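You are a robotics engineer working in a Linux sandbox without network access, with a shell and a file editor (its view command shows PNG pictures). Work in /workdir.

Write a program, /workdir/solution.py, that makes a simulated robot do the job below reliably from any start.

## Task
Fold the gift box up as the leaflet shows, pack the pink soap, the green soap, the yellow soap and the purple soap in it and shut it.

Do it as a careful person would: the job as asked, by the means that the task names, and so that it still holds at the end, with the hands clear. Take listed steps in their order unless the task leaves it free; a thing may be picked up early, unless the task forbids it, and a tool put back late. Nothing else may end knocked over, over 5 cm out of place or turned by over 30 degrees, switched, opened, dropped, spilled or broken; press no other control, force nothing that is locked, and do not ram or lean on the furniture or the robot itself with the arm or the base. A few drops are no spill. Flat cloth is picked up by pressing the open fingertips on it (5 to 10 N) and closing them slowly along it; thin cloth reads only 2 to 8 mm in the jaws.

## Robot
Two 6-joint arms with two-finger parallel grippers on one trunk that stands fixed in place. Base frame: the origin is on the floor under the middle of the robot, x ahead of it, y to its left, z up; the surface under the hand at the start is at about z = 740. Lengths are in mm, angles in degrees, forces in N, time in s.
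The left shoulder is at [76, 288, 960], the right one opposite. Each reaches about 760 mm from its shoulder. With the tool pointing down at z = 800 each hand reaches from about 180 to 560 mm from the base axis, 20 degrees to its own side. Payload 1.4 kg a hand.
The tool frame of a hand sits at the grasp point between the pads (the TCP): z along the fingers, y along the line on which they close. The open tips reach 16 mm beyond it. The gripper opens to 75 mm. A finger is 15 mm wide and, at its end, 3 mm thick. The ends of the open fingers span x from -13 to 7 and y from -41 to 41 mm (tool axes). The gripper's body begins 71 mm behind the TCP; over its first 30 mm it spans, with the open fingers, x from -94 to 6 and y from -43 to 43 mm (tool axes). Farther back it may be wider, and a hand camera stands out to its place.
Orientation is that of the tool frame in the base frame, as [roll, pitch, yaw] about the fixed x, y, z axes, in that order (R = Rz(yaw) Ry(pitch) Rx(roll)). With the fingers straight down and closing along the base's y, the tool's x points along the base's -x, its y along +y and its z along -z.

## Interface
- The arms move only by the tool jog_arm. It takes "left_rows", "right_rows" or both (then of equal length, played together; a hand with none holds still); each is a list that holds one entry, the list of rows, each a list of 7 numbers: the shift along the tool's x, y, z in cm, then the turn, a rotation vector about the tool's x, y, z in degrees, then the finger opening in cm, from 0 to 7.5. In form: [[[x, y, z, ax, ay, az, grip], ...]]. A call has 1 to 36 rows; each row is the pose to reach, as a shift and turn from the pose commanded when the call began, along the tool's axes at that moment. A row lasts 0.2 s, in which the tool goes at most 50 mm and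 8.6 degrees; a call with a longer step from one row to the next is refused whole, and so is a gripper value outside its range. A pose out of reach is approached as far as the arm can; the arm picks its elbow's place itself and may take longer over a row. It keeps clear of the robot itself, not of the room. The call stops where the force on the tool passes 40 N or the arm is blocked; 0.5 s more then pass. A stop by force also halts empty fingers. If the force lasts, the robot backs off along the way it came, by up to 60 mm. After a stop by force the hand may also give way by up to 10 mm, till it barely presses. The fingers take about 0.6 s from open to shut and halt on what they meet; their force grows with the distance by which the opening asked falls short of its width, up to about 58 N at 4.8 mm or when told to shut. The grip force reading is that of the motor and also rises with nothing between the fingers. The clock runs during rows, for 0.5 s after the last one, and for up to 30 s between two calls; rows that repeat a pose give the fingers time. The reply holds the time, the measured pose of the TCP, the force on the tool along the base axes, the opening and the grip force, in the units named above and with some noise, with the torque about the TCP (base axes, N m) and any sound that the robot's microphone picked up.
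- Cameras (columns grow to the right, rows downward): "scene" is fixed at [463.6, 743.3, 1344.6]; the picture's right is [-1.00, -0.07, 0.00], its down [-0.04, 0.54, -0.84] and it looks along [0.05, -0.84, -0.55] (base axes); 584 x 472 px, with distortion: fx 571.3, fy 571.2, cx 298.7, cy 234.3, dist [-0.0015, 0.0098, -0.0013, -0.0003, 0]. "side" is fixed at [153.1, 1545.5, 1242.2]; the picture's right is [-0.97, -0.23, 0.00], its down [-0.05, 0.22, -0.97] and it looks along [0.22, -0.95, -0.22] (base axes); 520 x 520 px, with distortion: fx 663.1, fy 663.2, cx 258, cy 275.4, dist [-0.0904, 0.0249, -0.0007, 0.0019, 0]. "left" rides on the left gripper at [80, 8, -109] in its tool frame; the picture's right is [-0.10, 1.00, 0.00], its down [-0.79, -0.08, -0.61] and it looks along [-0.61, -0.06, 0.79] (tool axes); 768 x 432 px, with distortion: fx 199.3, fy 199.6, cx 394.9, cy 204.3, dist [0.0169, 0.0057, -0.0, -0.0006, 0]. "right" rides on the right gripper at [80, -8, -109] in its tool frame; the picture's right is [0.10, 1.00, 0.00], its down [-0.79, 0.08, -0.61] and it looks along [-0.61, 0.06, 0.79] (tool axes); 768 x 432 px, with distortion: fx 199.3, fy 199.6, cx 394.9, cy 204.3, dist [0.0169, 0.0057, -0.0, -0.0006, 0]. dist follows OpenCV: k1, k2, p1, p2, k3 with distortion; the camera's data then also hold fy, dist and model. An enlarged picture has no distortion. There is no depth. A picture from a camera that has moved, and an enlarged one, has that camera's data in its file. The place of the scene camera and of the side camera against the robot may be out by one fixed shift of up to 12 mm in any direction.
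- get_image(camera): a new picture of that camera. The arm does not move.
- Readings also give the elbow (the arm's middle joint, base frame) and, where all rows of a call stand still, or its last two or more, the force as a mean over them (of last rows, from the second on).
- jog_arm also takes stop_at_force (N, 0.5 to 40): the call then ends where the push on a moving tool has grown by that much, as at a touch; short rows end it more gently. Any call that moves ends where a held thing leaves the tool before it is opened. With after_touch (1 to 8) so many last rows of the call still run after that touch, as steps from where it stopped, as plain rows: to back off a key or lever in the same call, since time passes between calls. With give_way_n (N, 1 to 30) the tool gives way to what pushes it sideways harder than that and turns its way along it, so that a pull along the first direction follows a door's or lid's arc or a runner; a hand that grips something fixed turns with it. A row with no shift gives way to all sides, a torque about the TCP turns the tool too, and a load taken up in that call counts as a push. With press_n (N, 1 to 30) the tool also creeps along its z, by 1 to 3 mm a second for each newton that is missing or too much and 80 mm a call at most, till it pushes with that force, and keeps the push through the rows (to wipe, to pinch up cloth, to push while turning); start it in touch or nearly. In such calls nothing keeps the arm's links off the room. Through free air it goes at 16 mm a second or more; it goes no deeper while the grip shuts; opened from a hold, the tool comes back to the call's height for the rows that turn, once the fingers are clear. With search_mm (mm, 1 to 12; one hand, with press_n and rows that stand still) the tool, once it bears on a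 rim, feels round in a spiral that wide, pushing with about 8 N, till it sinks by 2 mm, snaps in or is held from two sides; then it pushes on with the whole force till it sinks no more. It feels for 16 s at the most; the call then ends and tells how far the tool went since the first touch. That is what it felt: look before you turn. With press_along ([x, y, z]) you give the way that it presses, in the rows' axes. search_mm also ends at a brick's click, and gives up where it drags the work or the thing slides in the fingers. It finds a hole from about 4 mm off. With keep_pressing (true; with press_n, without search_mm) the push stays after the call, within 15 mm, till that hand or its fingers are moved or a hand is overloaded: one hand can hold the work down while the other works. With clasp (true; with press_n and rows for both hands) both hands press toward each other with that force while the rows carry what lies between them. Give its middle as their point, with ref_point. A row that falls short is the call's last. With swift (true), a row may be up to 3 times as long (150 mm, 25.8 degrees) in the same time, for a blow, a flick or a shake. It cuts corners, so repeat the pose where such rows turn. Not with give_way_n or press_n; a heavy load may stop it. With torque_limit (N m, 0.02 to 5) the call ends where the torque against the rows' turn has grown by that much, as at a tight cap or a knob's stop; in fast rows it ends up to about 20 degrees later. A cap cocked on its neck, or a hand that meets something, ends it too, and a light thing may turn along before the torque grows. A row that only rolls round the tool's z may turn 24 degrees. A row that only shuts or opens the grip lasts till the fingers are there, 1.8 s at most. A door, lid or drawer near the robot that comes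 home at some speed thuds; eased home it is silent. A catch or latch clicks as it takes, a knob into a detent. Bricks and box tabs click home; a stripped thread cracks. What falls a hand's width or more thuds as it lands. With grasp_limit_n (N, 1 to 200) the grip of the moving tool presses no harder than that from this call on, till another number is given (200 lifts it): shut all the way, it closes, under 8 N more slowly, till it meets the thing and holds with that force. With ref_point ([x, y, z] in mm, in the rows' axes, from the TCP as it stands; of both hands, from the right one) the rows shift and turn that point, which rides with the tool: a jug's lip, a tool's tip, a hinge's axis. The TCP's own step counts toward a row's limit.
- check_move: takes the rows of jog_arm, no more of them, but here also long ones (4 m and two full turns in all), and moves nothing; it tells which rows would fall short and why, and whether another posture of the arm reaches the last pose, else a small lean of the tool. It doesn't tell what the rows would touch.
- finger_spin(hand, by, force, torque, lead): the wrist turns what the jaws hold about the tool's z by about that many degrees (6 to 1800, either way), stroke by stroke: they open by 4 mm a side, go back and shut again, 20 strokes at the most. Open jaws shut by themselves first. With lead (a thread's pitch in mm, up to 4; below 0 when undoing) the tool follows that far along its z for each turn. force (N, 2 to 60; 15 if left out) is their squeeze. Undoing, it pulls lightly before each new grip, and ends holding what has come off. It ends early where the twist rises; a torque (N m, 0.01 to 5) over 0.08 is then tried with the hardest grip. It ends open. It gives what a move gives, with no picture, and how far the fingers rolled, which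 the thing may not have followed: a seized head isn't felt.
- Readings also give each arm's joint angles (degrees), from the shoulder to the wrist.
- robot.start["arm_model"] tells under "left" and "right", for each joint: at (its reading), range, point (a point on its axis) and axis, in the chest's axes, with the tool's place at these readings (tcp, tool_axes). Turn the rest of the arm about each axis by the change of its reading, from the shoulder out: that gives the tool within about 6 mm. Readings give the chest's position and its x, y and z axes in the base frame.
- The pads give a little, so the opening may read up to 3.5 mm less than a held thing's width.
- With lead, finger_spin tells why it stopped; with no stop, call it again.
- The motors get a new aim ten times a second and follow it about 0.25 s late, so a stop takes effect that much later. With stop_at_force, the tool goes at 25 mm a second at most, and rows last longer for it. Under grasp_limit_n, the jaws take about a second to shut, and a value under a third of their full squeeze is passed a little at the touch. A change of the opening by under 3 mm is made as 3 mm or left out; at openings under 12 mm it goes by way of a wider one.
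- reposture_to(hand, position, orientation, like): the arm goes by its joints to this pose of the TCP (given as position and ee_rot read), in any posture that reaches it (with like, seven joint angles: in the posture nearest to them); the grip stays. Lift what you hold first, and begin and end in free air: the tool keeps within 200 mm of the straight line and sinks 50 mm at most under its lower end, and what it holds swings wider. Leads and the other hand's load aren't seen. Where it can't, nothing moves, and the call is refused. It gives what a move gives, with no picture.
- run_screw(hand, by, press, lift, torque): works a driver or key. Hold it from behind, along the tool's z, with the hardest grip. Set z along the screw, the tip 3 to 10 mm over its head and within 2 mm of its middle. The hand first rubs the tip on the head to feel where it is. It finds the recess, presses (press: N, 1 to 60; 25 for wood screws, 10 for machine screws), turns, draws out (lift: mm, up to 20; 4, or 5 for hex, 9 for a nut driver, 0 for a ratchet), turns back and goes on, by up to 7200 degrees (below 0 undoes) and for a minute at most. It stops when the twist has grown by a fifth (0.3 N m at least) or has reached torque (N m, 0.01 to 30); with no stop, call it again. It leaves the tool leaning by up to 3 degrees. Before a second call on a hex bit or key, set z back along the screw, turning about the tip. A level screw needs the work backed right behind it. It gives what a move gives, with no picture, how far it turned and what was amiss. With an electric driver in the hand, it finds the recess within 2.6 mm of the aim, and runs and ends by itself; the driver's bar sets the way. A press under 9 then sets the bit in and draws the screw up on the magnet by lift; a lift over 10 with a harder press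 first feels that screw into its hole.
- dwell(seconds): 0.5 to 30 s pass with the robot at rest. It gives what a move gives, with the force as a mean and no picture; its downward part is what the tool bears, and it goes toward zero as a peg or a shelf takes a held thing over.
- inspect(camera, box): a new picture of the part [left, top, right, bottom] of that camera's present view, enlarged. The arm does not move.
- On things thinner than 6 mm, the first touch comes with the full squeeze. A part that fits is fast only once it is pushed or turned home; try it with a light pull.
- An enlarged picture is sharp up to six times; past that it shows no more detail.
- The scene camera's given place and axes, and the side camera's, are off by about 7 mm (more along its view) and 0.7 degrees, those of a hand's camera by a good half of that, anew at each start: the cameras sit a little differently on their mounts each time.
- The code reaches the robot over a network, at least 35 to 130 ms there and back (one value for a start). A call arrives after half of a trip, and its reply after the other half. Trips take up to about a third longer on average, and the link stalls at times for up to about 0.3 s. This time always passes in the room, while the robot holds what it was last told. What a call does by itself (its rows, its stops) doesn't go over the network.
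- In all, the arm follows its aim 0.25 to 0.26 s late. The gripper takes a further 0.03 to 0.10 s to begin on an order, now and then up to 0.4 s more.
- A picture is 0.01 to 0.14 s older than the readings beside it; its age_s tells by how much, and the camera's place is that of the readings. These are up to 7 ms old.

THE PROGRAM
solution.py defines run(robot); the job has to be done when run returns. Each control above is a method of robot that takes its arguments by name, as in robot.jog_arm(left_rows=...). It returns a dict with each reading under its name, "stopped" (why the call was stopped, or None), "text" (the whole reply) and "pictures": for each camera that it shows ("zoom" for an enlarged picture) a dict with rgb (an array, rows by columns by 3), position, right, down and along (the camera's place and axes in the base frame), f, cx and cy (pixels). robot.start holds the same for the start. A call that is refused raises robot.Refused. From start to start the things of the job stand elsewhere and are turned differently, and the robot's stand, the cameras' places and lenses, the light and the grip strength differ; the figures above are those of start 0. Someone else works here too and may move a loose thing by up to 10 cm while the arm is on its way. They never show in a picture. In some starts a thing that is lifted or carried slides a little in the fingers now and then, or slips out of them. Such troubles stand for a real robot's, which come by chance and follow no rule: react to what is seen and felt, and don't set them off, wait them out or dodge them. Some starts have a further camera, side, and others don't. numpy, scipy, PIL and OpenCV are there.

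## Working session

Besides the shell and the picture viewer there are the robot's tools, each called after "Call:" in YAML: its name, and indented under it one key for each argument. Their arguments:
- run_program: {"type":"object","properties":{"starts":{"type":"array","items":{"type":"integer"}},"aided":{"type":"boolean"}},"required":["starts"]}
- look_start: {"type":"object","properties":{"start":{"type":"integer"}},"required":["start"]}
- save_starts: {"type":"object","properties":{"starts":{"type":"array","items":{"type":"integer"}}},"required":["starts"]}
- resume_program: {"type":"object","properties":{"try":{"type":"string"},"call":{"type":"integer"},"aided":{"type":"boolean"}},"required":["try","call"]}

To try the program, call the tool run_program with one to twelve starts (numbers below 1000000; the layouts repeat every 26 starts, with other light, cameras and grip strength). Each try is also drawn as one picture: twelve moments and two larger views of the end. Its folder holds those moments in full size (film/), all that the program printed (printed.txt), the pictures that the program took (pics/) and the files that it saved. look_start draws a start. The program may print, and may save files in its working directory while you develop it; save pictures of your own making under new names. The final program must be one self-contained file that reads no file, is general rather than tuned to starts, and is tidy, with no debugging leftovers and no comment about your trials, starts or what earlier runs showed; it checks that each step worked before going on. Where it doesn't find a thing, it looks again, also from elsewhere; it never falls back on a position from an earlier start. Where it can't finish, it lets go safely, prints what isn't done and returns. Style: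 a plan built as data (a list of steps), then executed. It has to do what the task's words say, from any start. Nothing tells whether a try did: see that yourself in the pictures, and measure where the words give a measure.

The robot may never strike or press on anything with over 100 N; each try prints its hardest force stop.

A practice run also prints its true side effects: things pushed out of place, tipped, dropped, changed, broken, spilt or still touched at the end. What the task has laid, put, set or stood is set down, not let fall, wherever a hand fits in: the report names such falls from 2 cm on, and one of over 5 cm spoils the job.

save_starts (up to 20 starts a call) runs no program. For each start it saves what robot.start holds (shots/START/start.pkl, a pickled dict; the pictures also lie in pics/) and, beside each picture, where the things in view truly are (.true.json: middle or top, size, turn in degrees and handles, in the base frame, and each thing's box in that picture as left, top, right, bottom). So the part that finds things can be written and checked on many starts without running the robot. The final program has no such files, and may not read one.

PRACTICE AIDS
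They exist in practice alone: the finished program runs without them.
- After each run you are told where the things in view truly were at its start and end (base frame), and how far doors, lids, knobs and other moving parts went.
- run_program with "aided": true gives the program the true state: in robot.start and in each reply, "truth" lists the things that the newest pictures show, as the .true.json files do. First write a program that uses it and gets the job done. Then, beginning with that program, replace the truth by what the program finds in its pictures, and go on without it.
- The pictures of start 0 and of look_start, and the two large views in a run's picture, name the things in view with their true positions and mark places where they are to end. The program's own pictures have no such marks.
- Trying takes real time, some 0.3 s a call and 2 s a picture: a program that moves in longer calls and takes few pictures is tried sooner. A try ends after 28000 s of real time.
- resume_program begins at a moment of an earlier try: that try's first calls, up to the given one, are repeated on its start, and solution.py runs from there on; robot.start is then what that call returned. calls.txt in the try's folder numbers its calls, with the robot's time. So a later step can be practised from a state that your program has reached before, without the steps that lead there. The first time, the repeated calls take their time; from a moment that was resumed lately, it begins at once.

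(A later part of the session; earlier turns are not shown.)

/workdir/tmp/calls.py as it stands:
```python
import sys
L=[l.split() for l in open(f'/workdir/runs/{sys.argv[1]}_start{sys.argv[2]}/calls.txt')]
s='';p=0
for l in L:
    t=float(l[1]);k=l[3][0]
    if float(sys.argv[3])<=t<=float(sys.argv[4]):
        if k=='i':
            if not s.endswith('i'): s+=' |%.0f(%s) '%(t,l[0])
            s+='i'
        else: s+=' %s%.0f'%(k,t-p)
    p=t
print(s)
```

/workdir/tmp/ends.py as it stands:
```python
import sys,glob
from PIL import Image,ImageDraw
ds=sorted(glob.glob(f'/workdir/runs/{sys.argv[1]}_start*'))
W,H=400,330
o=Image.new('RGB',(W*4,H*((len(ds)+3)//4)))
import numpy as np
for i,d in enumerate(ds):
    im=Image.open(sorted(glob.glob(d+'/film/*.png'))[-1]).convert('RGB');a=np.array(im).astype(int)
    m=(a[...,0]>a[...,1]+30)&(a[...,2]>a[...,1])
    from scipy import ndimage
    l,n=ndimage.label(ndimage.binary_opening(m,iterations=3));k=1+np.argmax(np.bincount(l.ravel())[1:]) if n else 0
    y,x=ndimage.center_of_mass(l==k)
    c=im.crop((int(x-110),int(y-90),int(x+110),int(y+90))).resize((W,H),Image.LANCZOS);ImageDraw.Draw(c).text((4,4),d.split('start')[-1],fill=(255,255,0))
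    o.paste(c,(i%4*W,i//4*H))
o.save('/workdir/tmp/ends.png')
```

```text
truly, at the start (base frame, mm): gift box middle [444.0, 162.0, 741.0], turned 23.0 degrees; soap middle [256.0, -160.0, 754.0], turned 91.0 degrees; gift box inside top [444.0, 164.0, 743.0], turned 23.0 degrees; soap middle [324.0, -159.0, 754.0], turned 131.0 degrees; soap middle [392.0, -158.0, 754.0], turned 171.0 degrees; soap middle [460.0, -157.0, 754.0], turned -149.0 degrees; soap tray middle [358.0, -158.0, 745.0], turned -89.0 degrees; gift box left side middle [342.0, 119.0, 741.0], turned to -0.0 degrees (shut 90.0, open 0.0); gift box left front ear middle [377.0, 39.0, 741.0], turned to -0.0 degrees (shut 90.0, open 0.0); gift box left back ear middle [309.0, 198.0, 741.0], turned to 0.0 degrees (shut 90.0, open 0.0); gift box left lid wing middle [287.0, 279.0, 741.0], turned to 0.0 degrees (shut 90.0, open 0.0); gift box inner wall middle [499.0, 33.0, 741.0], turned to -0.0 degrees (shut 90.0, open 0.0); gift box wall top middle [488.0, 58.0, 741.0], turned to -0.0 degrees (shut 90.0, open 0.0); gift box front wall middle [478.0, 83.0, 741.0], turned to -0.0 degrees (shut 90.0, open 0.0); gift box back wall middle [411.0, 241.0, 741.0], turned to -0.0 degrees (shut 90.0, open 0.0); gift box lid middle [380.0, 316.0, 741.0], turned to -0.0 degrees (shut 90.0, open 0.0)
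truly, at the end (base frame, mm): gift box middle [393.0, 77.0, 741.0], turned 10.0 degrees; soap middle [356.0, 53.0, 753.0], turned 102.0 degrees; gift box inside top [393.0, 78.0, 743.0], turned 10.0 degrees; soap middle [372.0, 94.0, 753.0], turned 86.0 degrees; soap middle [411.0, 63.0, 753.0], turned -18.0 degrees; soap middle [429.0, 104.0, 753.0], turned -119.0 degrees; washcloth middle [426.0, 567.0, 761.0], its own corners [[472.0, 511.0, 743.0], [384.0, 571.0, 743.0], [355.0, 681.0, 749.0], [551.0, 571.0, 745.0]], 40% lying open; wing nut middle [511.0, -450.0, 758.0], turned 180.0 degrees; wing nut middle [511.0, -500.0, 758.0], turned 180.0 degrees; wing nut middle [511.0, -400.0, 758.0], turned 180.0 degrees; wing nut middle [511.0, -350.0, 758.0], turned 180.0 degrees; gift box back wall middle [382.0, 138.0, 766.0], turned to 87.5 degrees (shut 90.0, open 0.0); gift box right back ear middle [441.0, 145.0, 766.0], turned to 89.4 degrees (shut 90.0, open 0.0); gift box left back ear middle [324.0, 123.0, 766.0], turned to 89.4 degrees (shut 90.0, open 0.0); parts holder middle [629.0, -425.0, 750.0], turned -90.0 degrees; long wall middle [659.0, -450.0, 773.0], turned 180.0 degrees
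truly, parts that move: gift box left side turns from 90 (shut) to 0 (open) degrees: -0 at the start, -0 to 138.6 on the way, 89.6 at the end; gift box left front ear turns from 90 (shut) to 0 (open) degrees: -0 at the start, -8.5 to 146.1 on the way, 89.6 at the end; gift box left back ear turns from 90 (shut) to 0 (open) degrees: 0 at the start, -8.5 to 155.6 on the way, 89.4 at the end; gift box left lid wing turns from 90 (shut) to 0 (open) degrees: 0 at the start, 0 to 162.7 on the way, 91.5 at the end; gift box inner wall turns from 90 (shut) to 0 (open) degrees: -0 at the start, -0 to 114.7 on the way, 87.4 at the end; gift box wall top turns from 90 (shut) to 0 (open) degrees: -0 at the start, -0.3 to 94.8 on the way, 91.7 at the end; gift box front wall turns from 90 (shut) to 0 (open) degrees: -0 at the start, -0 to 90.6 on the way, 89.4 at the end; gift box back wall turns from 90 (shut) to 0 (open) degrees: -0 at the start, -0.8 to 90.6 on the way, 87.5 at the end
The box is folded, packed and shut.

start 186: the program ran to its end; ended at 1174 s after 785 calls; force stops 0; side effects: none; picture: runs/077_start186/film.png
truly, at the start (base frame, mm): gift box middle [421.0, 198.0, 741.0], turned 48.0 degrees; soap middle [261.0, -227.0, 754.0], turned 147.0 degrees; gift box inside top [420.0, 199.0, 743.0], turned 48.0 degrees; soap middle [298.0, -170.0, 754.0], turned -173.0 degrees; soap middle [336.0, -113.0, 754.0], turned -133.0 degrees; soap middle [373.0, -56.0, 754.0], turned -93.0 degrees; soap tray middle [317.0, -142.0, 745.0], turned -33.0 degrees; gift box left side middle [347.0, 116.0, 741.0], turned to -0.0 degrees (shut 90.0, open 0.0); gift box left back ear middle [284.0, 173.0, 741.0], turned to 0.0 degrees (shut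 90.0, open 0.0); gift box back wall middle [357.0, 255.0, 741.0], turned to -0.0 degrees (shut 90.0, open 0.0); gift box left front ear middle [413.0, 57.0, 741.0], turned to -0.0 degrees (shut 90.0, open 0.0); gift box front wall middle [485.0, 141.0, 741.0], turned to -0.0 degrees (shut 90.0, open 0.0); gift box left lid wing middle [229.0, 237.0, 741.0], turned to 0.0 degrees (shut 90.0, open 0.0); gift box wall top middle [506.0, 123.0, 741.0], turned to -0.0 degrees (shut 90.0, open 0.0); gift box lid middle [297.0, 309.0, 741.0], turned to -0.0 degrees (shut 90.0, open 0.0); gift box inner wall middle [526.0, 105.0, 741.0], turned to -0.0 degrees (shut 90.0, open 0.0)
truly, at the end (base frame, mm): gift box middle [396.0, 99.0, 741.0], turned 10.0 degrees; soap middle [361.0, 72.0, 753.0], turned 156.0 degrees; gift box inside top [396.0, 101.0, 743.0], turned 10.0 degrees; soap middle [376.0, 117.0, 753.0], turned -19.0 degrees; soap middle [414.0, 79.0, 753.0], turned 26.0 degrees; soap middle [433.0, 123.0, 753.0], turned 51.0 degrees; wing nut middle [511.0, -450.0, 758.0], turned 180.0 degrees; washcloth middle [426.0, 617.0, 761.0], its own corners [[472.0, 561.0, 743.0], [384.0, 621.0, 743.0], [355.0, 731.0, 749.0], [551.0, 621.0, 745.0]], 40% lying open; wing nut middle [511.0, -400.0, 758.0], turned 180.0 degrees; wing nut middle [511.0, -350.0, 758.0], turned 180.0 degrees; wing nut middle [511.0, -300.0, 758.0], turned 180.0 degrees; long wall middle [659.0, -450.0, 773.0], turned 180.0 degrees; parts holder middle [629.0, -375.0, 750.0], turned -90.0 degrees; long wall middle [659.0, -400.0, 773.0], turned 180.0 degrees; short wall middle [659.0, -350.0, 773.0], turned 180.0 degrees; soap tray middle [317.0, -142.0, 745.0], turned -33.0 degrees
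truly, parts that move: gift box left side turns from 90 (shut) to 0 (open) degrees: -0 at the start, -0 to 138.2 on the way, 89.6 at the end; gift box left back ear turns from 90 (shut) to 0 (open) degrees: 0 at the start, -7.5 to 153.5 on the way, 89.4 at the end; gift box back wall turns from 90 (shut) to 0 (open) degrees: -0 at the start, -0.7 to 90.5 on the way, 87.5 at the end; gift box left front ear turns from 90 (shut) to 0 (open) degrees: -0 at the start, -7.6 to 138.2 on the way, 89.6 at the end; gift box front wall turns from 90 (shut) to 0 (open) degrees: -0 at the start, -0.6 to 90.6 on the way, 89.4 at the end; gift box left lid wing turns from 90 (shut) to 0 (open) degrees: 0 at the start, 0 to 162.8 on the way, 91.5 at the end; gift box wall top turns from 90 (shut) to 0 (open) degrees: -0 at the start, -0.3 to 93.6 on the way, 92.1 at the end; gift box lid turns from 90 (shut) to 0 (open) degrees: -0 at the start, -0.2 to 94.3 on the way, 94.3 at the end
The box is folded, packed and shut.

start 187: the program ran to its end; ended at 1183 s after 792 calls; force stops 0; side effects: none; picture: runs/077_start187/film.png
truly, at the start (base frame, mm): gift box middle [440.0, 179.0, 741.0], turned -9.0 degrees; soap middle [283.0, -105.0, 754.0], turned 69.0 degrees; gift box inside top [441.0, 180.0, 743.0], turned -9.0 degrees; soap middle [347.0, -129.0, 754.0], turned 109.0 degrees; soap middle [410.0, -153.0, 754.0], turned 149.0 degrees; soap middle [474.0, -177.0, 754.0], turned -171.0 degrees; gift box left front ear middle [317.0, 111.0, 741.0], turned to -0.0 degrees (shut 90.0, open 0.0); soap tray middle [378.0, -141.0, 745.0], turned -111.0 degrees; gift box left side middle [331.0, 197.0, 741.0], turned to -0.0 degrees (shut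 90.0, open 0.0); gift box front wall middle [426.0, 94.0, 741.0], turned to -0.0 degrees (shut 90.0, open 0.0); gift box wall top middle [422.0, 67.0, 741.0], turned to -0.0 degrees (shut 90.0, open 0.0); gift box inner wall middle [417.0, 41.0, 741.0], turned to -0.0 degrees (shut 90.0, open 0.0); gift box left back ear middle [345.0, 281.0, 741.0], turned to 0.0 degrees (shut 90.0, open 0.0); gift box back wall middle [454.0, 263.0, 741.0], turned to -0.0 degrees (shut 90.0, open 0.0); wing nut middle [511.0, -350.0, 758.0], turned 180.0 degrees; gift box right front ear middle [535.0, 74.0, 741.0], turned to -0.0 degrees (shut 90.0, open 0.0)
truly, at the end (base frame, mm): gift box middle [434.0, 51.0, 741.0], turned 22.0 degrees; soap middle [404.0, 18.0, 753.0], turned 81.0 degrees; gift box inside top [433.0, 53.0, 743.0], turned 22.0 degrees; soap middle [412.0, 64.0, 753.0], turned -93.0 degrees; soap middle [459.0, 38.0, 753.0], turned -29.0 degrees; soap middle [463.0, 87.0, 753.0], turned 6.0 degrees; washcloth middle [426.0, 567.0, 761.0], its own corners [[472.0, 511.0, 743.0], [384.0, 571.0, 743.0], [355.0, 681.0, 749.0], [551.0, 571.0, 745.0]], 40% lying open; wing nut middle [511.0, -500.0, 758.0], turned 180.0 degrees; wing nut middle [511.0, -450.0, 758.0], turned 180.0 degrees; wing nut middle [511.0, -400.0, 758.0], turned 180.0 degrees; wing nut middle [511.0, -350.0, 758.0], turned 180.0 degrees; long wall middle [659.0, -500.0, 773.0], turned 180.0 degrees; parts holder middle [629.0, -425.0, 750.0], turned -90.0 degrees; long wall middle [659.0, -450.0, 773.0], turned 180.0 degrees; short wall middle [659.0, -400.0, 773.0], turned 180.0 degrees
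truly, parts that move: gift box left front ear turns from 90 (shut) to 0 (open) degrees: -0 at the start, -1.8 to 148.6 on the way, 89.6 at the end; gift box left side turns from 90 (shut) to 0 (open) degrees: -0 at the start, -0 to 135.2 on the way, 89.6 at the end; gift box front wall turns from 90 (shut) to 0 (open) degrees: -0 at the start, -0 to 90.9 on the way, 89.4 at the end; gift box wall top turns from 90 (shut) to 0 (open) degrees: -0 at the start, -0.3 to 92.1 on the way, 90 at the end; gift box inner wall turns from 90 (shut) to 0 (open) degrees: -0 at the start, -0 to 116.3 on the way, 89.2 at the end; gift box left back ear turns from 90 (shut) to 0 (open) degrees: 0 at the start, -1.7 to 157.7 on the way, 89.4 at the end; gift box back wall turns from 90 (shut) to 0 (open) degrees: -0 at the start, -0.4 to 90.6 on the way, 87.5 at the end; gift box right front ear turns from 90 (shut) to 0 (open) degrees: -0 at the start, -11.3 to 148.4 on the way, 89.6 at the end
The box is folded, packed and shut.

start 188: the program ran to its end; ended at 1141 s after 848 calls; force stops 0; side effects: none; picture: runs/077_start188/film.png
truly, at the start (base frame, mm): gift box middle [402.0, 166.0, 741.0], turned 21.0 degrees; soap middle [367.0, -309.0, 754.0], turned 171.0 degrees; gift box inside top [402.0, 167.0, 743.0], turned 21.0 degrees; soap middle [378.0, -241.0, 754.0], turned -149.0 degrees; soap middle [388.0, -174.0, 754.0], turned -109.0 degrees; soap middle [398.0, -107.0, 754.0], turned -69.0 degrees; soap tray middle [383.0, -208.0, 745.0], turned -9.0 degrees; gift box left front ear middle [331.0, 44.0, 741.0], turned to -0.0 degrees (shut 90.0, open 0.0); gift box left side middle [299.0, 125.0, 741.0], turned to -0.0 degrees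 (shut 90.0, open 0.0); gift box left back ear middle [268.0, 205.0, 741.0], turned to 0.0 degrees (shut 90.0, open 0.0); wing nut middle [511.0, -350.0, 758.0], turned 180.0 degrees; gift box front wall middle [433.0, 86.0, 741.0], turned to -0.0 degrees (shut 90.0, open 0.0); gift box wall top middle [443.0, 60.0, 741.0], turned to -0.0 degrees (shut 90.0, open 0.0); gift box inner wall middle [453.0, 35.0, 741.0], turned to -0.0 degrees (shut 90.0, open 0.0); wing nut middle [511.0, -400.0, 758.0], turned 180.0 degrees; gift box back wall middle [371.0, 246.0, 741.0], turned to -0.0 degrees (shut 90.0, open 0.0)
truly, at the end (base frame, mm): gift box middle [389.0, 89.0, 741.0], turned 12.0 degrees; soap middle [352.0, 65.0, 753.0], turned -7.0 degrees; gift box inside top [389.0, 90.0, 743.0], turned 12.0 degrees; soap middle [368.0, 104.0, 753.0], turned 28.0 degrees; soap middle [409.0, 76.0, 753.0], turned 74.0 degrees; soap middle [425.0, 116.0, 753.0], turned 73.0 degrees; washcloth middle [426.0, 567.0, 761.0], its own corners [[472.0, 511.0, 743.0], [384.0, 571.0, 743.0], [355.0, 681.0, 749.0], [551.0, 571.0, 745.0]], 40% lying open; wing nut middle [511.0, -450.0, 758.0], turned 180.0 degrees; wing nut middle [511.0, -500.0, 758.0], turned 180.0 degrees; wing nut middle [511.0, -400.0, 758.0], turned 180.0 degrees; wing nut middle [511.0, -350.0, 758.0], turned 180.0 degrees; soap tray middle [383.0, -208.0, 745.0], turned -9.0 degrees; parts holder middle [629.0, -425.0, 750.0], turned -90.0 degrees; long wall middle [659.0, -450.0, 773.0], turned 180.0 degrees; long wall middle [659.0, -500.0, 773.0], turned 180.0 degrees; short wall middle [659.0, -400.0, 773.0], turned 180.0 degrees
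truly, parts that move: gift box left front ear turns from 90 (shut) to 0 (open) degrees: -0 at the start, -12.7 to 141.3 on the way, 89.6 at the end; gift box left side turns from 90 (shut) to 0 (open) degrees: -0 at the start, -0 to 140.6 on the way, 89.6 at the end; gift box left back ear turns from 90 (shut) to 0 (open) degrees: 0 at the start, -12.7 to 159.3 on the way, 89.4 at the end; gift box front wall turns from 90 (shut) to 0 (open) degrees: -0 at the start, -0 to 91 on the way, 89.4 at the end; gift box wall top turns from 90 (shut) to 0 (open) degrees: -0 at the start, -0.3 to 93 on the way, 91.2 at the end; gift box inner wall turns from 90 (shut) to 0 (open) degrees: -0 at the start, -0 to 115.7 on the way, 88 at the end; gift box back wall turns from 90 (shut) to 0 (open) degrees: -0 at the start, -0.7 to 90.6 on the way, 87.5 at the end; gift box lid flap turns from 90 (shut) to 0 (open) degrees: 0 at the start, 0 to 114.6 on the way, 85.3 at the end
The box is folded, packed and shut.

start 189: the program ran to its end; ended at 1300 s after 979 calls; force stops 0; side effects: none; picture: runs/077_start189/film.png
truly, at the start (base frame, mm): gift box middle [490.0, 179.0, 741.0], turned -90.0 degrees; soap middle [404.0, -28.0, 754.0], turned -24.0 degrees; gift box inside top [491.0, 179.0, 743.0], turned -90.0 degrees; soap middle [376.0, -90.0, 754.0], turned 16.0 degrees; soap middle [348.0, -152.0, 754.0], turned 56.0 degrees; soap middle [320.0, -214.0, 754.0], turned 96.0 degrees; gift box inner wall middle [350.0, 179.0, 741.0], turned to -0.0 degrees (shut 90.0, open 0.0); gift box wall top middle [376.0, 179.0, 741.0], turned to -0.0 degrees (shut 90.0, open 0.0); gift box front wall middle [404.0, 179.0, 741.0], turned to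 -0.0 degrees (shut 90.0, open 0.0); gift box right front ear middle [402.0, 69.0, 741.0], turned to -0.0 degrees (shut 90.0, open 0.0); soap tray middle [362.0, -121.0, 745.0], turned 156.0 degrees; gift box left front ear middle [402.0, 290.0, 741.0], turned to -0.0 degrees (shut 90.0, open 0.0); gift box right side middle [490.0, 69.0, 741.0], turned to -0.0 degrees (shut 90.0, open 0.0); gift box left side middle [490.0, 290.0, 741.0], turned to -0.0 degrees (shut 90.0, open 0.0); gift box back wall middle [575.0, 179.0, 741.0], turned to -0.0 degrees (shut 90.0, open 0.0); gift box right back ear middle [575.0, 69.0, 741.0], turned to 0.0 degrees (shut 90.0, open 0.0)
truly, at the end (base frame, mm): gift box middle [395.0, 105.0, 741.0], turned 8.0 degrees; soap middle [358.0, 80.0, 753.0], turned 140.0 degrees; gift box inside top [395.0, 107.0, 743.0], turned 8.0 degrees; soap middle [375.0, 126.0, 753.0], turned 95.0 degrees; soap middle [415.0, 89.0, 753.0], turned -155.0 degrees; soap middle [433.0, 137.0, 753.0], turned 132.0 degrees; washcloth middle [475.0, 617.0, 761.0], its own corners [[521.0, 561.0, 743.0], [434.0, 621.0, 743.0], [405.0, 732.0, 749.0], [600.0, 622.0, 745.0]], 40% lying open; wing nut middle [561.0, -450.0, 758.0], turned -180.0 degrees; wing nut middle [561.0, -400.0, 758.0], turned -180.0 degrees; wing nut middle [561.0, -350.0, 758.0], turned -180.0 degrees; wing nut middle [561.0, -300.0, 758.0], turned -180.0 degrees; soap tray middle [360.0, -122.0, 745.0], turned 156.0 degrees; parts holder middle [679.0, -375.0, 750.0], turned -90.0 degrees; long wall middle [709.0, -450.0, 773.0], turned -180.0 degrees; long wall middle [709.0, -400.0, 773.0], turned -180.0 degrees; gift box back wall middle [386.0, 167.0, 766.0], turned to 87.5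 degrees (shut 90.0, open 0.0)
truly, parts that move: gift box inner wall turns from 90 (shut) to 0 (open) degrees: -0 at the start, -0 to 111.6 on the way, 89.5 at the end; gift box wall top turns from 90 (shut) to 0 (open) degrees: -0 at the start, -0.3 to 92.5 on the way, 89.6 at the end; gift box front wall turns from 90 (shut) to 0 (open) degrees: -0 at the start, -0 to 90.8 on the way, 89.4 at the end; gift box right front ear turns from 90 (shut) to 0 (open) degrees: -0 at the start, -2.7 to 141.5 on the way, 89.6 at the end; gift box left front ear turns from 90 (shut) to 0 (open) degrees: -0 at the start, -6 to 136.5 on the way, 89.6 at the end; gift box right side turns from 90 (shut) to 0 (open) degrees: -0 at the start, -0 to 135.8 on the way, 89.6 at the end; gift box left side turns from 90 (shut) to 0 (open) degrees: -0 at the start, -0 to 137.4 on the way, 89.6 at the end; gift box back wall turns from 90 (shut) to 0 (open) degrees: -0 at the start, -1 to 90.6 on the way, 87.5 at the end
The box is folded, packed and shut.

start 190: the program ran to its end; ended at 1168 s after 833 calls; force stops 0; side effects: none; picture: runs/077_start190/film.png
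truly, at the start (base frame, mm): gift box middle [437.0, 77.0, 741.0], turned -89.0 degrees; soap middle [447.0, -210.0, 754.0], turned -93.0 degrees; gift box inside top [438.0, 77.0, 743.0], turned -89.0 degrees; soap middle [379.0, -207.0, 754.0], turned -53.0 degrees; soap middle [311.0, -203.0, 754.0], turned -13.0 degrees; soap middle [243.0, -200.0, 754.0], turned 27.0 degrees; gift box inner wall middle [296.0, 74.0, 741.0], turned to 0.0 degrees (shut 90.0, open 0.0); soap tray middle [345.0, -205.0, 745.0], turned 87.0 degrees; gift box wall top middle [323.0, 75.0, 741.0], turned to -0.0 degrees (shut 90.0, open 0.0); gift box front wall middle [351.0, 75.0, 741.0], turned to -0.0 degrees (shut 90.0, open 0.0); gift box right front ear middle [351.0, -35.0, 741.0], turned to -0.0 degrees (shut 90.0, open 0.0); gift box left front ear middle [347.0, 186.0, 741.0], turned to -0.0 degrees (shut 90.0, open 0.0); gift box right side middle [438.0, -34.0, 741.0], turned to -0.0 degrees (shut 90.0, open 0.0); gift box left side middle [435.0, 187.0, 741.0], turned to -0.0 degrees (shut 90.0, open 0.0); wing nut middle [511.0, -400.0, 758.0], turned 180.0 degrees; gift box back wall middle [522.0, 78.0, 741.0], turned to -0.0 degrees (shut 90.0, open 0.0)
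truly, at the end (base frame, mm): gift box middle [391.0, 102.0, 741.0], turned 10.0 degrees; soap middle [355.0, 79.0, 753.0], turned 67.0 degrees; gift box inside top [391.0, 103.0, 743.0], turned 10.0 degrees; soap middle [372.0, 122.0, 753.0], turned 93.0 degrees; soap middle [412.0, 88.0, 753.0], turned 160.0 degrees; soap middle [429.0, 133.0, 753.0], turned 22.0 degrees; washcloth middle [426.0, 517.0, 761.0], its own corners [[472.0, 461.0, 743.0], [384.0, 521.0, 743.0], [355.0, 631.0, 749.0], [551.0, 521.0, 745.0]], 40% lying open; wing nut middle [511.0, -450.0, 758.0], turned 180.0 degrees; wing nut middle [511.0, -500.0, 758.0], turned 180.0 degrees; wing nut middle [511.0, -400.0, 758.0], turned 180.0 degrees; wing nut middle [511.0, -550.0, 758.0], turned 180.0 degrees; soap tray middle [345.0, -205.0, 745.0], turned 87.0 degrees; gift box left back ear middle [322.0, 149.0, 766.0], turned to 89.4 degrees (shut 90.0, open 0.0); gift box back wall middle [381.0, 163.0, 766.0], turned to 87.5 degrees (shut 90.0, open 0.0); parts holder middle [629.0, -475.0, 750.0], turned -90.0 degrees; gift box right back ear middle [440.0, 169.0, 766.0], turned to 89.4 degrees (shut 90.0, open 0.0)
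truly, parts that move: gift box inner wall turns from 90 (shut) to 0 (open) degrees: 0 at the start, 0 to 109.3 on the way, 87.8 at the end; gift box wall top turns from 90 (shut) to 0 (open) degrees: -0 at the start, -0.3 to 92.9 on the way, 91.4 at the end; gift box front wall turns from 90 (shut) to 0 (open) degrees: -0 at the start, -1 to 90.7 on the way, 89.4 at the end; gift box right front ear turns from 90 (shut) to 0 (open) degrees: -0 at the start, -6.9 to 145.6 on the way, 89.6 at the end; gift box left front ear turns from 90 (shut) to 0 (open) degrees: -0 at the start, -6.7 to 142 on the way, 89.6 at the end; gift box right side turns from 90 (shut) to 0 (open) degrees: -0 at the start, -0 to 137.8 on the way, 89.3 at the end; gift box left side turns from 90 (shut) to 0 (open) degrees: -0 at the start, -0 to 137.7 on the way, 89.6 at the end; gift box back wall turns from 90 (shut) to 0 (open) degrees: -0 at the start, -0.4 to 90.5 on the way, 87.5 at the end
The box is folded, packed and shut.

start 191: the program ran to its end; ended at 1190 s after 965 calls; force stops 0; side effects: none; picture: runs/077_start191/film.png
truly, at the start (base frame, mm): gift box middle [417.0, 64.0, 741.0], turned 5.0 degrees; soap middle [589.0, -236.0, 754.0], turned -100.0 degrees; gift box inside top [417.0, 66.0, 743.0], turned 5.0 degrees; soap middle [522.0, -224.0, 754.0], turned -60.0 degrees; soap middle [456.0, -212.0, 754.0], turned -20.0 degrees; soap middle [389.0, -200.0, 754.0], turned 20.0 degrees; gift box left side middle [307.0, 54.0, 741.0], turned to -0.0 degrees (shut 90.0, open 0.0); gift box left front ear middle [315.0, -33.0, 741.0], turned to -0.0 degrees (shut 90.0, open 0.0); gift box left back ear middle [300.0, 139.0, 741.0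], turned to 0.0 degrees (shut 90.0, open 0.0); gift box front wall middle [425.0, -21.0, 741.0], turned to -0.0 degrees (shut 90.0, open 0.0); gift box back wall middle [410.0, 150.0, 741.0], turned to -0.0 degrees (shut 90.0, open 0.0); gift box wall top middle [427.0, -48.0, 741.0], turned to -0.0 degrees (shut 90.0, open 0.0); gift box left lid wing middle [303.0, 224.0, 741.0], turned to 0.0 degrees (shut 90.0, open 0.0); gift box inner wall middle [430.0, -75.0, 741.0], turned to -0.0 degrees (shut 90.0, open 0.0); gift box lid middle [402.0, 230.0, 741.0], turned to -0.0 degrees (shut 90.0, open 0.0); gift box right side middle [528.0, 74.0, 741.0], turned to -0.0 degrees (shut 90.0, open 0.0)
truly, at the end (base frame, mm): gift box middle [421.0, 48.0, 741.0], turned 16.0 degrees; soap middle [386.0, 20.0, 753.0], turned 65.0 degrees; gift box inside top [420.0, 50.0, 743.0], turned 16.0 degrees; soap middle [400.0, 67.0, 753.0], turned 101.0 degrees; soap middle [442.0, 39.0, 753.0], turned 155.0 degrees; soap middle [455.0, 86.0, 753.0], turned -170.0 degrees; washcloth middle [426.0, 517.0, 761.0], its own corners [[472.0, 461.0, 743.0], [384.0, 521.0, 743.0], [355.0, 631.0, 749.0], [551.0, 521.0, 745.0]], 40% lying open; wing nut middle [511.0, -450.0, 758.0], turned 180.0 degrees; wing nut middle [511.0, -400.0, 758.0], turned 180.0 degrees; wing nut middle [511.0, -500.0, 758.0], turned 180.0 degrees; wing nut middle [511.0, -550.0, 758.0], turned 180.0 degrees; soap tray middle [488.0, -218.0, 745.0], turned 80.0 degrees; parts holder middle [629.0, -475.0, 750.0], turned -90.0 degrees; short wall middle [659.0, -450.0, 773.0], turned 180.0 degrees; short wall middle [659.0, -400.0, 773.0], turned 180.0 degrees; long wall middle [659.0, -500.0, 773.0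], turned 180.0 degrees
truly, parts that move: gift box left side turns from 90 (shut) to 0 (open) degrees: -0 at the start, -0 to 134.4 on the way, 89.7 at the end; gift box left front ear turns from 90 (shut) to 0 (open) degrees: -0 at the start, -0.5 to 144.6 on the way, 89.6 at the end; gift box left back ear turns from 90 (shut) to 0 (open) degrees: 0 at the start, -0.4 to 154.4 on the way, 89.4 at the end; gift box front wall turns from 90 (shut) to 0 (open) degrees: -0 at the start, -0.5 to 90.6 on the way, 89.4 at the end; gift box back wall turns from 90 (shut) to 0 (open) degrees: -0 at the start, -0.4 to 90.5 on the way, 87.5 at the end; gift box wall top turns from 90 (shut) to 0 (open) degrees: -0 at the start, -0.3 to 94 on the way, 92.4 at the end; gift box left lid wing turns from 90 (shut) to 0 (open) degrees: 0 at the start, 0 to 160.8 on the way, 90.9 at the end; gift box inner wall turns from 90 (shut) to 0 (open) degrees: -0 at the start, -0 to 109.1 on the way, 86.7 at the end
The box is folded, packed and shut.

start 192: the program ran to its end; ended at 1147 s after 796 calls; force stops 0; side effects: none; picture: runs/077_start192/film.png
truly, at the start (base frame, mm): gift box middle [470.0, 127.0, 741.0], turned 79.0 degrees; soap middle [395.0, -256.0, 754.0], turned 89.0 degrees; gift box inside top [469.0, 127.0, 743.0], turned 79.0 degrees; soap middle [463.0, -257.0, 754.0], turned 129.0 degrees; soap middle [531.0, -258.0, 754.0], turned 169.0 degrees; soap middle [599.0, -258.0, 754.0], turned -151.0 degrees; gift box left lid wing middle [285.0, 62.0, 741.0], turned to 0.0 degrees (shut 90.0, open 0.0); gift box left back ear middle [365.0, 35.0, 741.0], turned to 0.0 degrees (shut 90.0, open 0.0); gift box lid middle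 [307.0, 159.0, 741.0], turned to -0.0 degrees (shut 90.0, open 0.0); gift box lid flap middle [233.0, 174.0, 741.0], turned to 0.0 degrees (shut 90.0, open 0.0); gift box back wall middle [386.0, 143.0, 741.0], turned to -0.0 degrees (shut 90.0, open 0.0); gift box left side middle [449.0, 18.0, 741.0], turned to -0.0 degrees (shut 90.0, open 0.0); soap tray middle [497.0, -257.0, 745.0], turned -91.0 degrees; wing nut middle [511.0, -400.0, 758.0], turned 180.0 degrees; gift box right lid wing middle [324.0, 257.0, 741.0], turned to 0.0 degrees (shut 90.0, open 0.0); wing nut middle [511.0, -450.0, 758.0], turned 180.0 degrees
truly, at the end (base frame, mm): gift box middle [435.0, 45.0, 741.0], turned 19.0 degrees; soap middle [401.0, 16.0, 753.0], turned -102.0 degrees; gift box inside top [435.0, 47.0, 743.0], turned 19.0 degrees; soap middle [413.0, 61.0, 753.0], turned -77.0 degrees; soap middle [459.0, 31.0, 753.0], turned -23.0 degrees; soap middle [467.0, 76.0, 753.0], turned -13.0 degrees; washcloth middle [426.0, 517.0, 761.0], its own corners [[472.0, 461.0, 743.0], [384.0, 521.0, 743.0], [355.0, 631.0, 749.0], [551.0, 521.0, 745.0]], 40% lying open; wing nut middle [511.0, -550.0, 758.0], turned 180.0 degrees; wing nut middle [511.0, -500.0, 758.0], turned 180.0 degrees; wing nut middle [511.0, -450.0, 758.0], turned 180.0 degrees; wing nut middle [511.0, -400.0, 758.0], turned 180.0 degrees; parts holder middle [629.0, -475.0, 750.0], turned -90.0 degrees; soap tray middle [498.0, -257.0, 745.0], turned -90.0 degrees; gift box back wall middle [415.0, 105.0, 766.0], turned to 87.5 degrees (shut 90.0, open 0.0); long wall middle [659.0, -550.0, 773.0], turned 180.0 degrees; long wall middle [659.0, -500.0, 773.0], turned 180.0 degrees
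truly, parts that move: gift box left lid wing turns from 90 (shut) to 0 (open) degrees: 0 at the start, 0 to 162.1 on the way, 91.9 at the end; gift box left back ear turns from 90 (shut) to 0 (open) degrees: 0 at the start, -12.8 to 159.1 on the way, 89.4 at the end; gift box lid turns from 90 (shut) to 0 (open) degrees: -0 at the start, -0.2 to 94.3 on the way, 94.3 at the end; gift box lid flap turns from 90 (shut) to 0 (open) degrees: 0 at the start, 0 to 127.4 on the way, 85.4 at the end; gift box back wall turns from 90 (shut) to 0 (open) degrees: -0 at the start, -0.3 to 90.6 on the way, 87.5 at the end; gift box left side turns from 90 (shut) to 0 (open) degrees: -0 at the start, -0 to 140.6 on the way, 90 at the end; gift box right lid wing turns from 90 (shut) to 0 (open) degrees: 0 at the start, 0 to 158.3 on the way, 89.8 at the end; gift box right back ear turns from 90 (shut) to 0 (open) degrees: 0 at the start, -10.5 to 159.8 on the way, 89.4 at the end
The box is folded, packed and shut.

start 193: the program ran to its end; ended at 1265 s after 860 calls; force stops 0; side effects: none; picture: runs/077_start193/film.png
truly, at the start (base frame, mm): gift box middle [577.0, 180.0, 741.0], turned 41.0 degrees; soap middle [505.0, -68.0, 754.0], turned 5.0 degrees; gift box inside top [576.0, 181.0, 743.0], turned 41.0 degrees; soap middle [511.0, -136.0, 754.0], turned 45.0 degrees; soap middle [517.0, -204.0, 754.0], turned 85.0 degrees; soap middle [523.0, -272.0, 754.0], turned 125.0 degrees; gift box left back ear middle [437.0, 171.0, 741.0], turned to 0.0 degrees (shut 90.0, open 0.0); gift box left lid wing middle [390.0, 241.0, 741.0], turned to 0.0 degrees (shut 90.0, open 0.0); gift box left side middle [493.0, 107.0, 741.0], turned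 to -0.0 degrees (shut 90.0, open 0.0); gift box lid middle [467.0, 305.0, 741.0], turned to -0.0 degrees (shut 90.0, open 0.0); gift box back wall middle [520.0, 244.0, 741.0], turned to -0.0 degrees (shut 90.0, open 0.0); gift box left front ear middle [551.0, 41.0, 741.0], turned to -0.0 degrees (shut 90.0, open 0.0); gift box lid flap middle [417.0, 362.0, 741.0], turned to 0.0 degrees (shut 90.0, open 0.0); gift box front wall middle [633.0, 115.0, 741.0], turned to -0.0 degrees (shut 90.0, open 0.0); wing nut middle [661.0, -500.0, 758.0], turned 180.0 degrees; gift box wall top middle [651.0, 94.0, 741.0], turned to -0.0 degrees (shut 90.0, open 0.0)
truly, at the end (base frame, mm): gift box middle [449.0, 71.0, 741.0], turned -1.0 degrees; soap middle [408.0, 55.0, 753.0], turned 154.0 degrees; gift box inside top [449.0, 73.0, 743.0], turned -1.0 degrees; soap middle [431.0, 89.0, 753.0], turned -161.0 degrees; soap middle [466.0, 52.0, 753.0], turned -106.0 degrees; soap middle [489.0, 92.0, 753.0], turned 155.0 degrees; washcloth middle [576.0, 567.0, 761.0], its own corners [[622.0, 511.0, 743.0], [534.0, 571.0, 743.0], [505.0, 681.0, 749.0], [701.0, 571.0, 745.0]], 40% lying open; wing nut middle [661.0, -500.0, 758.0], turned 180.0 degrees; wing nut middle [661.0, -450.0, 758.0], turned 180.0 degrees
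truly, parts that move: gift box left back ear turns from 90 (shut) to 0 (open) degrees: 0 at the start, -6.2 to 156 on the way, 89.4 at the end; gift box left lid wing turns from 90 (shut) to 0 (open) degrees: 0 at the start, 0 to 161.8 on the way, 91.8 at the end; gift box left side turns from 90 (shut) to 0 (open) degrees: -0 at the start, -0 to 137.5 on the way, 89.8 at the end; gift box lid turns from 90 (shut) to 0 (open) degrees: -0 at the start, -0.3 to 94.8 on the way, 94.8 at the end; gift box back wall turns from 90 (shut) to 0 (open) degrees: -0 at the start, -0.5 to 90.5 on the way, 87.5 at the end; gift box left front ear turns from 90 (shut) to 0 (open) degrees: -0 at the start, -6.2 to 146.7 on the way, 89.6 at the end; gift box lid flap turns from 90 (shut) to 0 (open) degrees: 0 at the start, 0 to 120.2 on the way, 84.8 at the end; gift box front wall turns from 90 (shut) to 0 (open) degrees: -0 at the start, -0.1 to 90.6 on the way, 89.4 at the end
The box is folded, packed and shut.
```

```bash
cd /workdir; ls runs | tail -14; cmp solution.py tmp/final_076.py && echo same; python3 tmp/ends.py 077; python3 tmp/calls.py 077 183 0 830 | cut -c1-3000
```

```text
075_start143
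075_start180
077_start182
077_start183
077_start184
077_start185
077_start186
077_start187
077_start188
077_start189
077_start190
077_start191
077_start192
077_start193
same
 |0(1) iii j6 j3 j6 |16(7) i j3 |19(9) i j6 |25(11) i j8 |32(13) i j3 |35(15) i j3 |38(17) i j3 |42(19) i j4 |46(21) i j4 |50(23) i j3 |53(25) i j3 |56(27) i j3 |60(29) i j5 j6 |70(32) i j3 |73(34) i j3 |77(36) i j3 |80(38) i j2 |82(40) i j3 |86(42) i j3 |89(44) i j4 |92(46) i j7 |100(48) i j4 |104(50) i j2 |106(52) i j4 |110(54) i j5 |128(56) iiiii j5 |133(62) iii j1 j2 j2 j4 d4 j2 j2 |149(72) iii j2 |151(76) iii j1 j1 j1 j1 j2 j2 j3 j2 d4 j3 j2 |173(90) iii j2 |175(94) iii j1 j1 j2 j2 j3 j1 d4 j3 j2 |194(106) iii j2 |196(110) iii j1 j1 j1 j3 j3 d4 j3 j2 |214(121) iii j10 |224(125) iii j1 j1 j2 j1 j8 j1 j1 j1 j1 |242(137) iii j4 |246(141) iii j1 j2 j2 j4 d4 j2 j2 |262(151) iii j2 |264(155) iii j1 j2 j2 j3 j2 d4 j3 j2 |283(166) iii j2 |285(170) iii j1 j1 j2 j2 j3 j2 d4 j3 j2 |304(182) iii j2 |306(186) iii j1 j3 j3 d4 j3 j2 |322(195) iii j6 j6 j6 |340(201) iii j1 j1 j1 j1 j1 j1 j7 j6 |359(212) iii j6 j6 |372(217) iii j1 j1 j1 j2 j2 j2 j3 d4 j3 j3 j2 j2 j1 j1 j1 j8 j6 |415(237) iii j6 j3 |424(242) iii j1 j1 j1 j2 j2 j2 j3 d4 j3 j3 j2 j2 j1 j1 j1 j6 j3 |462(262) iii j5 j6 |473(267) iii j1 j1 j1 j1 j1 j1 j5 j5 |489(278) iii j5 j6 |500(283) iii j1 j1 j1 j1 j2 j2 j2 j4 d4 j3 j3 j2 j2 j2 j1 j1 j6 j5 |542(304) iii j7 |549(308) iii j1 j1 j3 j1 j8 j3 j1 j1 j1 |569(320) iii j5 j6 j7 |587(326) iii j1 j1 j1 j1 j1 j1 j2 j2 j2 j3 d4 j3 j3 j2 j2 j1 j1 j1 j8 j5 |632(349) iii j6 j4 |643(354) iii j1 j1 j1 j1 j1 j2 j2 j1 j1 j2 j2 j5 d2 j3 j1 j1 j1 j4 j6 |683(376) iii j14 |697(380) iii j1 j1 j1 j6 |707(387) iii j14 |721(391) iii j1 j1 j1 j6 |731(398) iii j14 |744(402) iii j1 j1 j1 j6 |754(409) iii j14 |768(413) iii j1 j1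 j1 j6 |778(420) iii j13 |792(424) iii j1 j1 j1 j6 |802(431) iii j14 |816(435) iii j1 j1 j1 j6 |825(442) iii
```

View /workdir/tmp/ends.png

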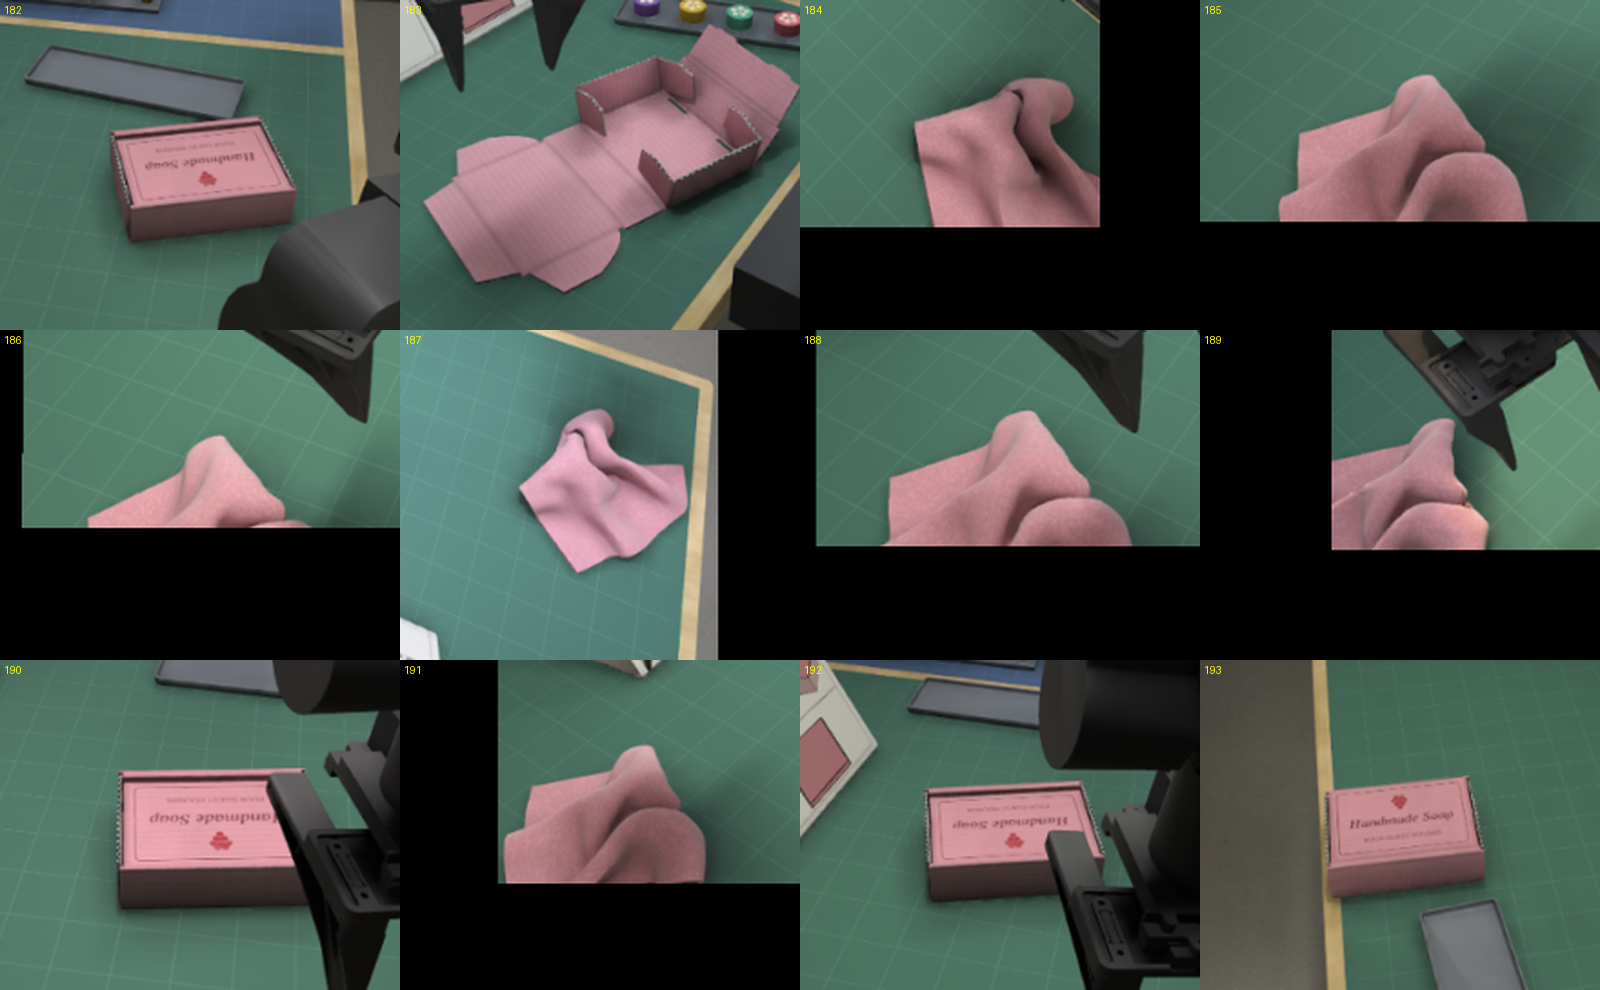

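```bash
cd /workdir; ls runs | tail -15; cmp solution.py tmp/final_076.py && echo same; ls runs/077* | head -40
```

```text
075_start141
075_start143
075_start180
077_start182
077_start183
077_start184
077_start185
077_start186
077_start187
077_start188
077_start189
077_start190
077_start191
077_start192
077_start193
same
runs/077_start182:
calls.txt
film
film.png
pics
printed.txt
solution.py

runs/077_start183:
calls.txt
film
film.png
pics
printed.txt
solution.py

runs/077_start184:
calls.txt
film
film.png
pics
printed.txt
solution.py

runs/077_start185:
calls.txt
film
film.png
pics
printed.txt
solution.py

runs/077_start186:
calls.txt
film
film.png
pics
printed.txt
solution.py
```

```bash
cd /workdir; ls runs/077_start184/film; ls runs/077_start184/pics | tail -5; wc -l src/*; cat runs/077_start183/printed.txt
```

```text
00_0s.png
01_38s.png
02_82s.png
03_144s.png
04_206s.png
05_297s.png
06_410s.png
07_562s.png
08_738s.png
09_911s.png
10_1065s.png
11_1239s.png
938_zoom.png
939_zoom.json
939_zoom.png
940_zoom.json
940_zoom.png
   141 src/a_geometry.py
   353 src/b_arms.py
   148 src/c_box.py
   301 src/d_vision.py
    44 src/e_soaps.py
    64 src/e_table.py
   347 src/f_work.py
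   205 src/g_planner.py
   708 src/h_folding.py
   119 src/i_packing.py
   110 src/z_plan.py
  2540 total
A try to fold the left front ear in was broken off: the box cannot be made out between the hands.
A try to fold the left back ear in was broken off: the box cannot be made out between the hands.
A try to slide the box was broken off: the box cannot be made out between the hands.
A try to slide the box was broken off: the box cannot be made out between the hands.
A try to slide the box was broken off: the box cannot be made out between the hands.
A try to slide the box was broken off: the box cannot be made out between the hands.
A try to slide the box was broken off: the box cannot be made out between the hands.
A try to slide the box was broken off: the box cannot be made out between the hands.
Stopped: it did not work to roll the front wall over the ears. Not done: roll the front wall over the ears, click the tabs into their slots, fold the left wing up, fold the right wing up, fold the flap up, raise the back wall, pack the pink soap, pack the green soap, pack the yellow soap, pack the purple soap, shut the lid
```

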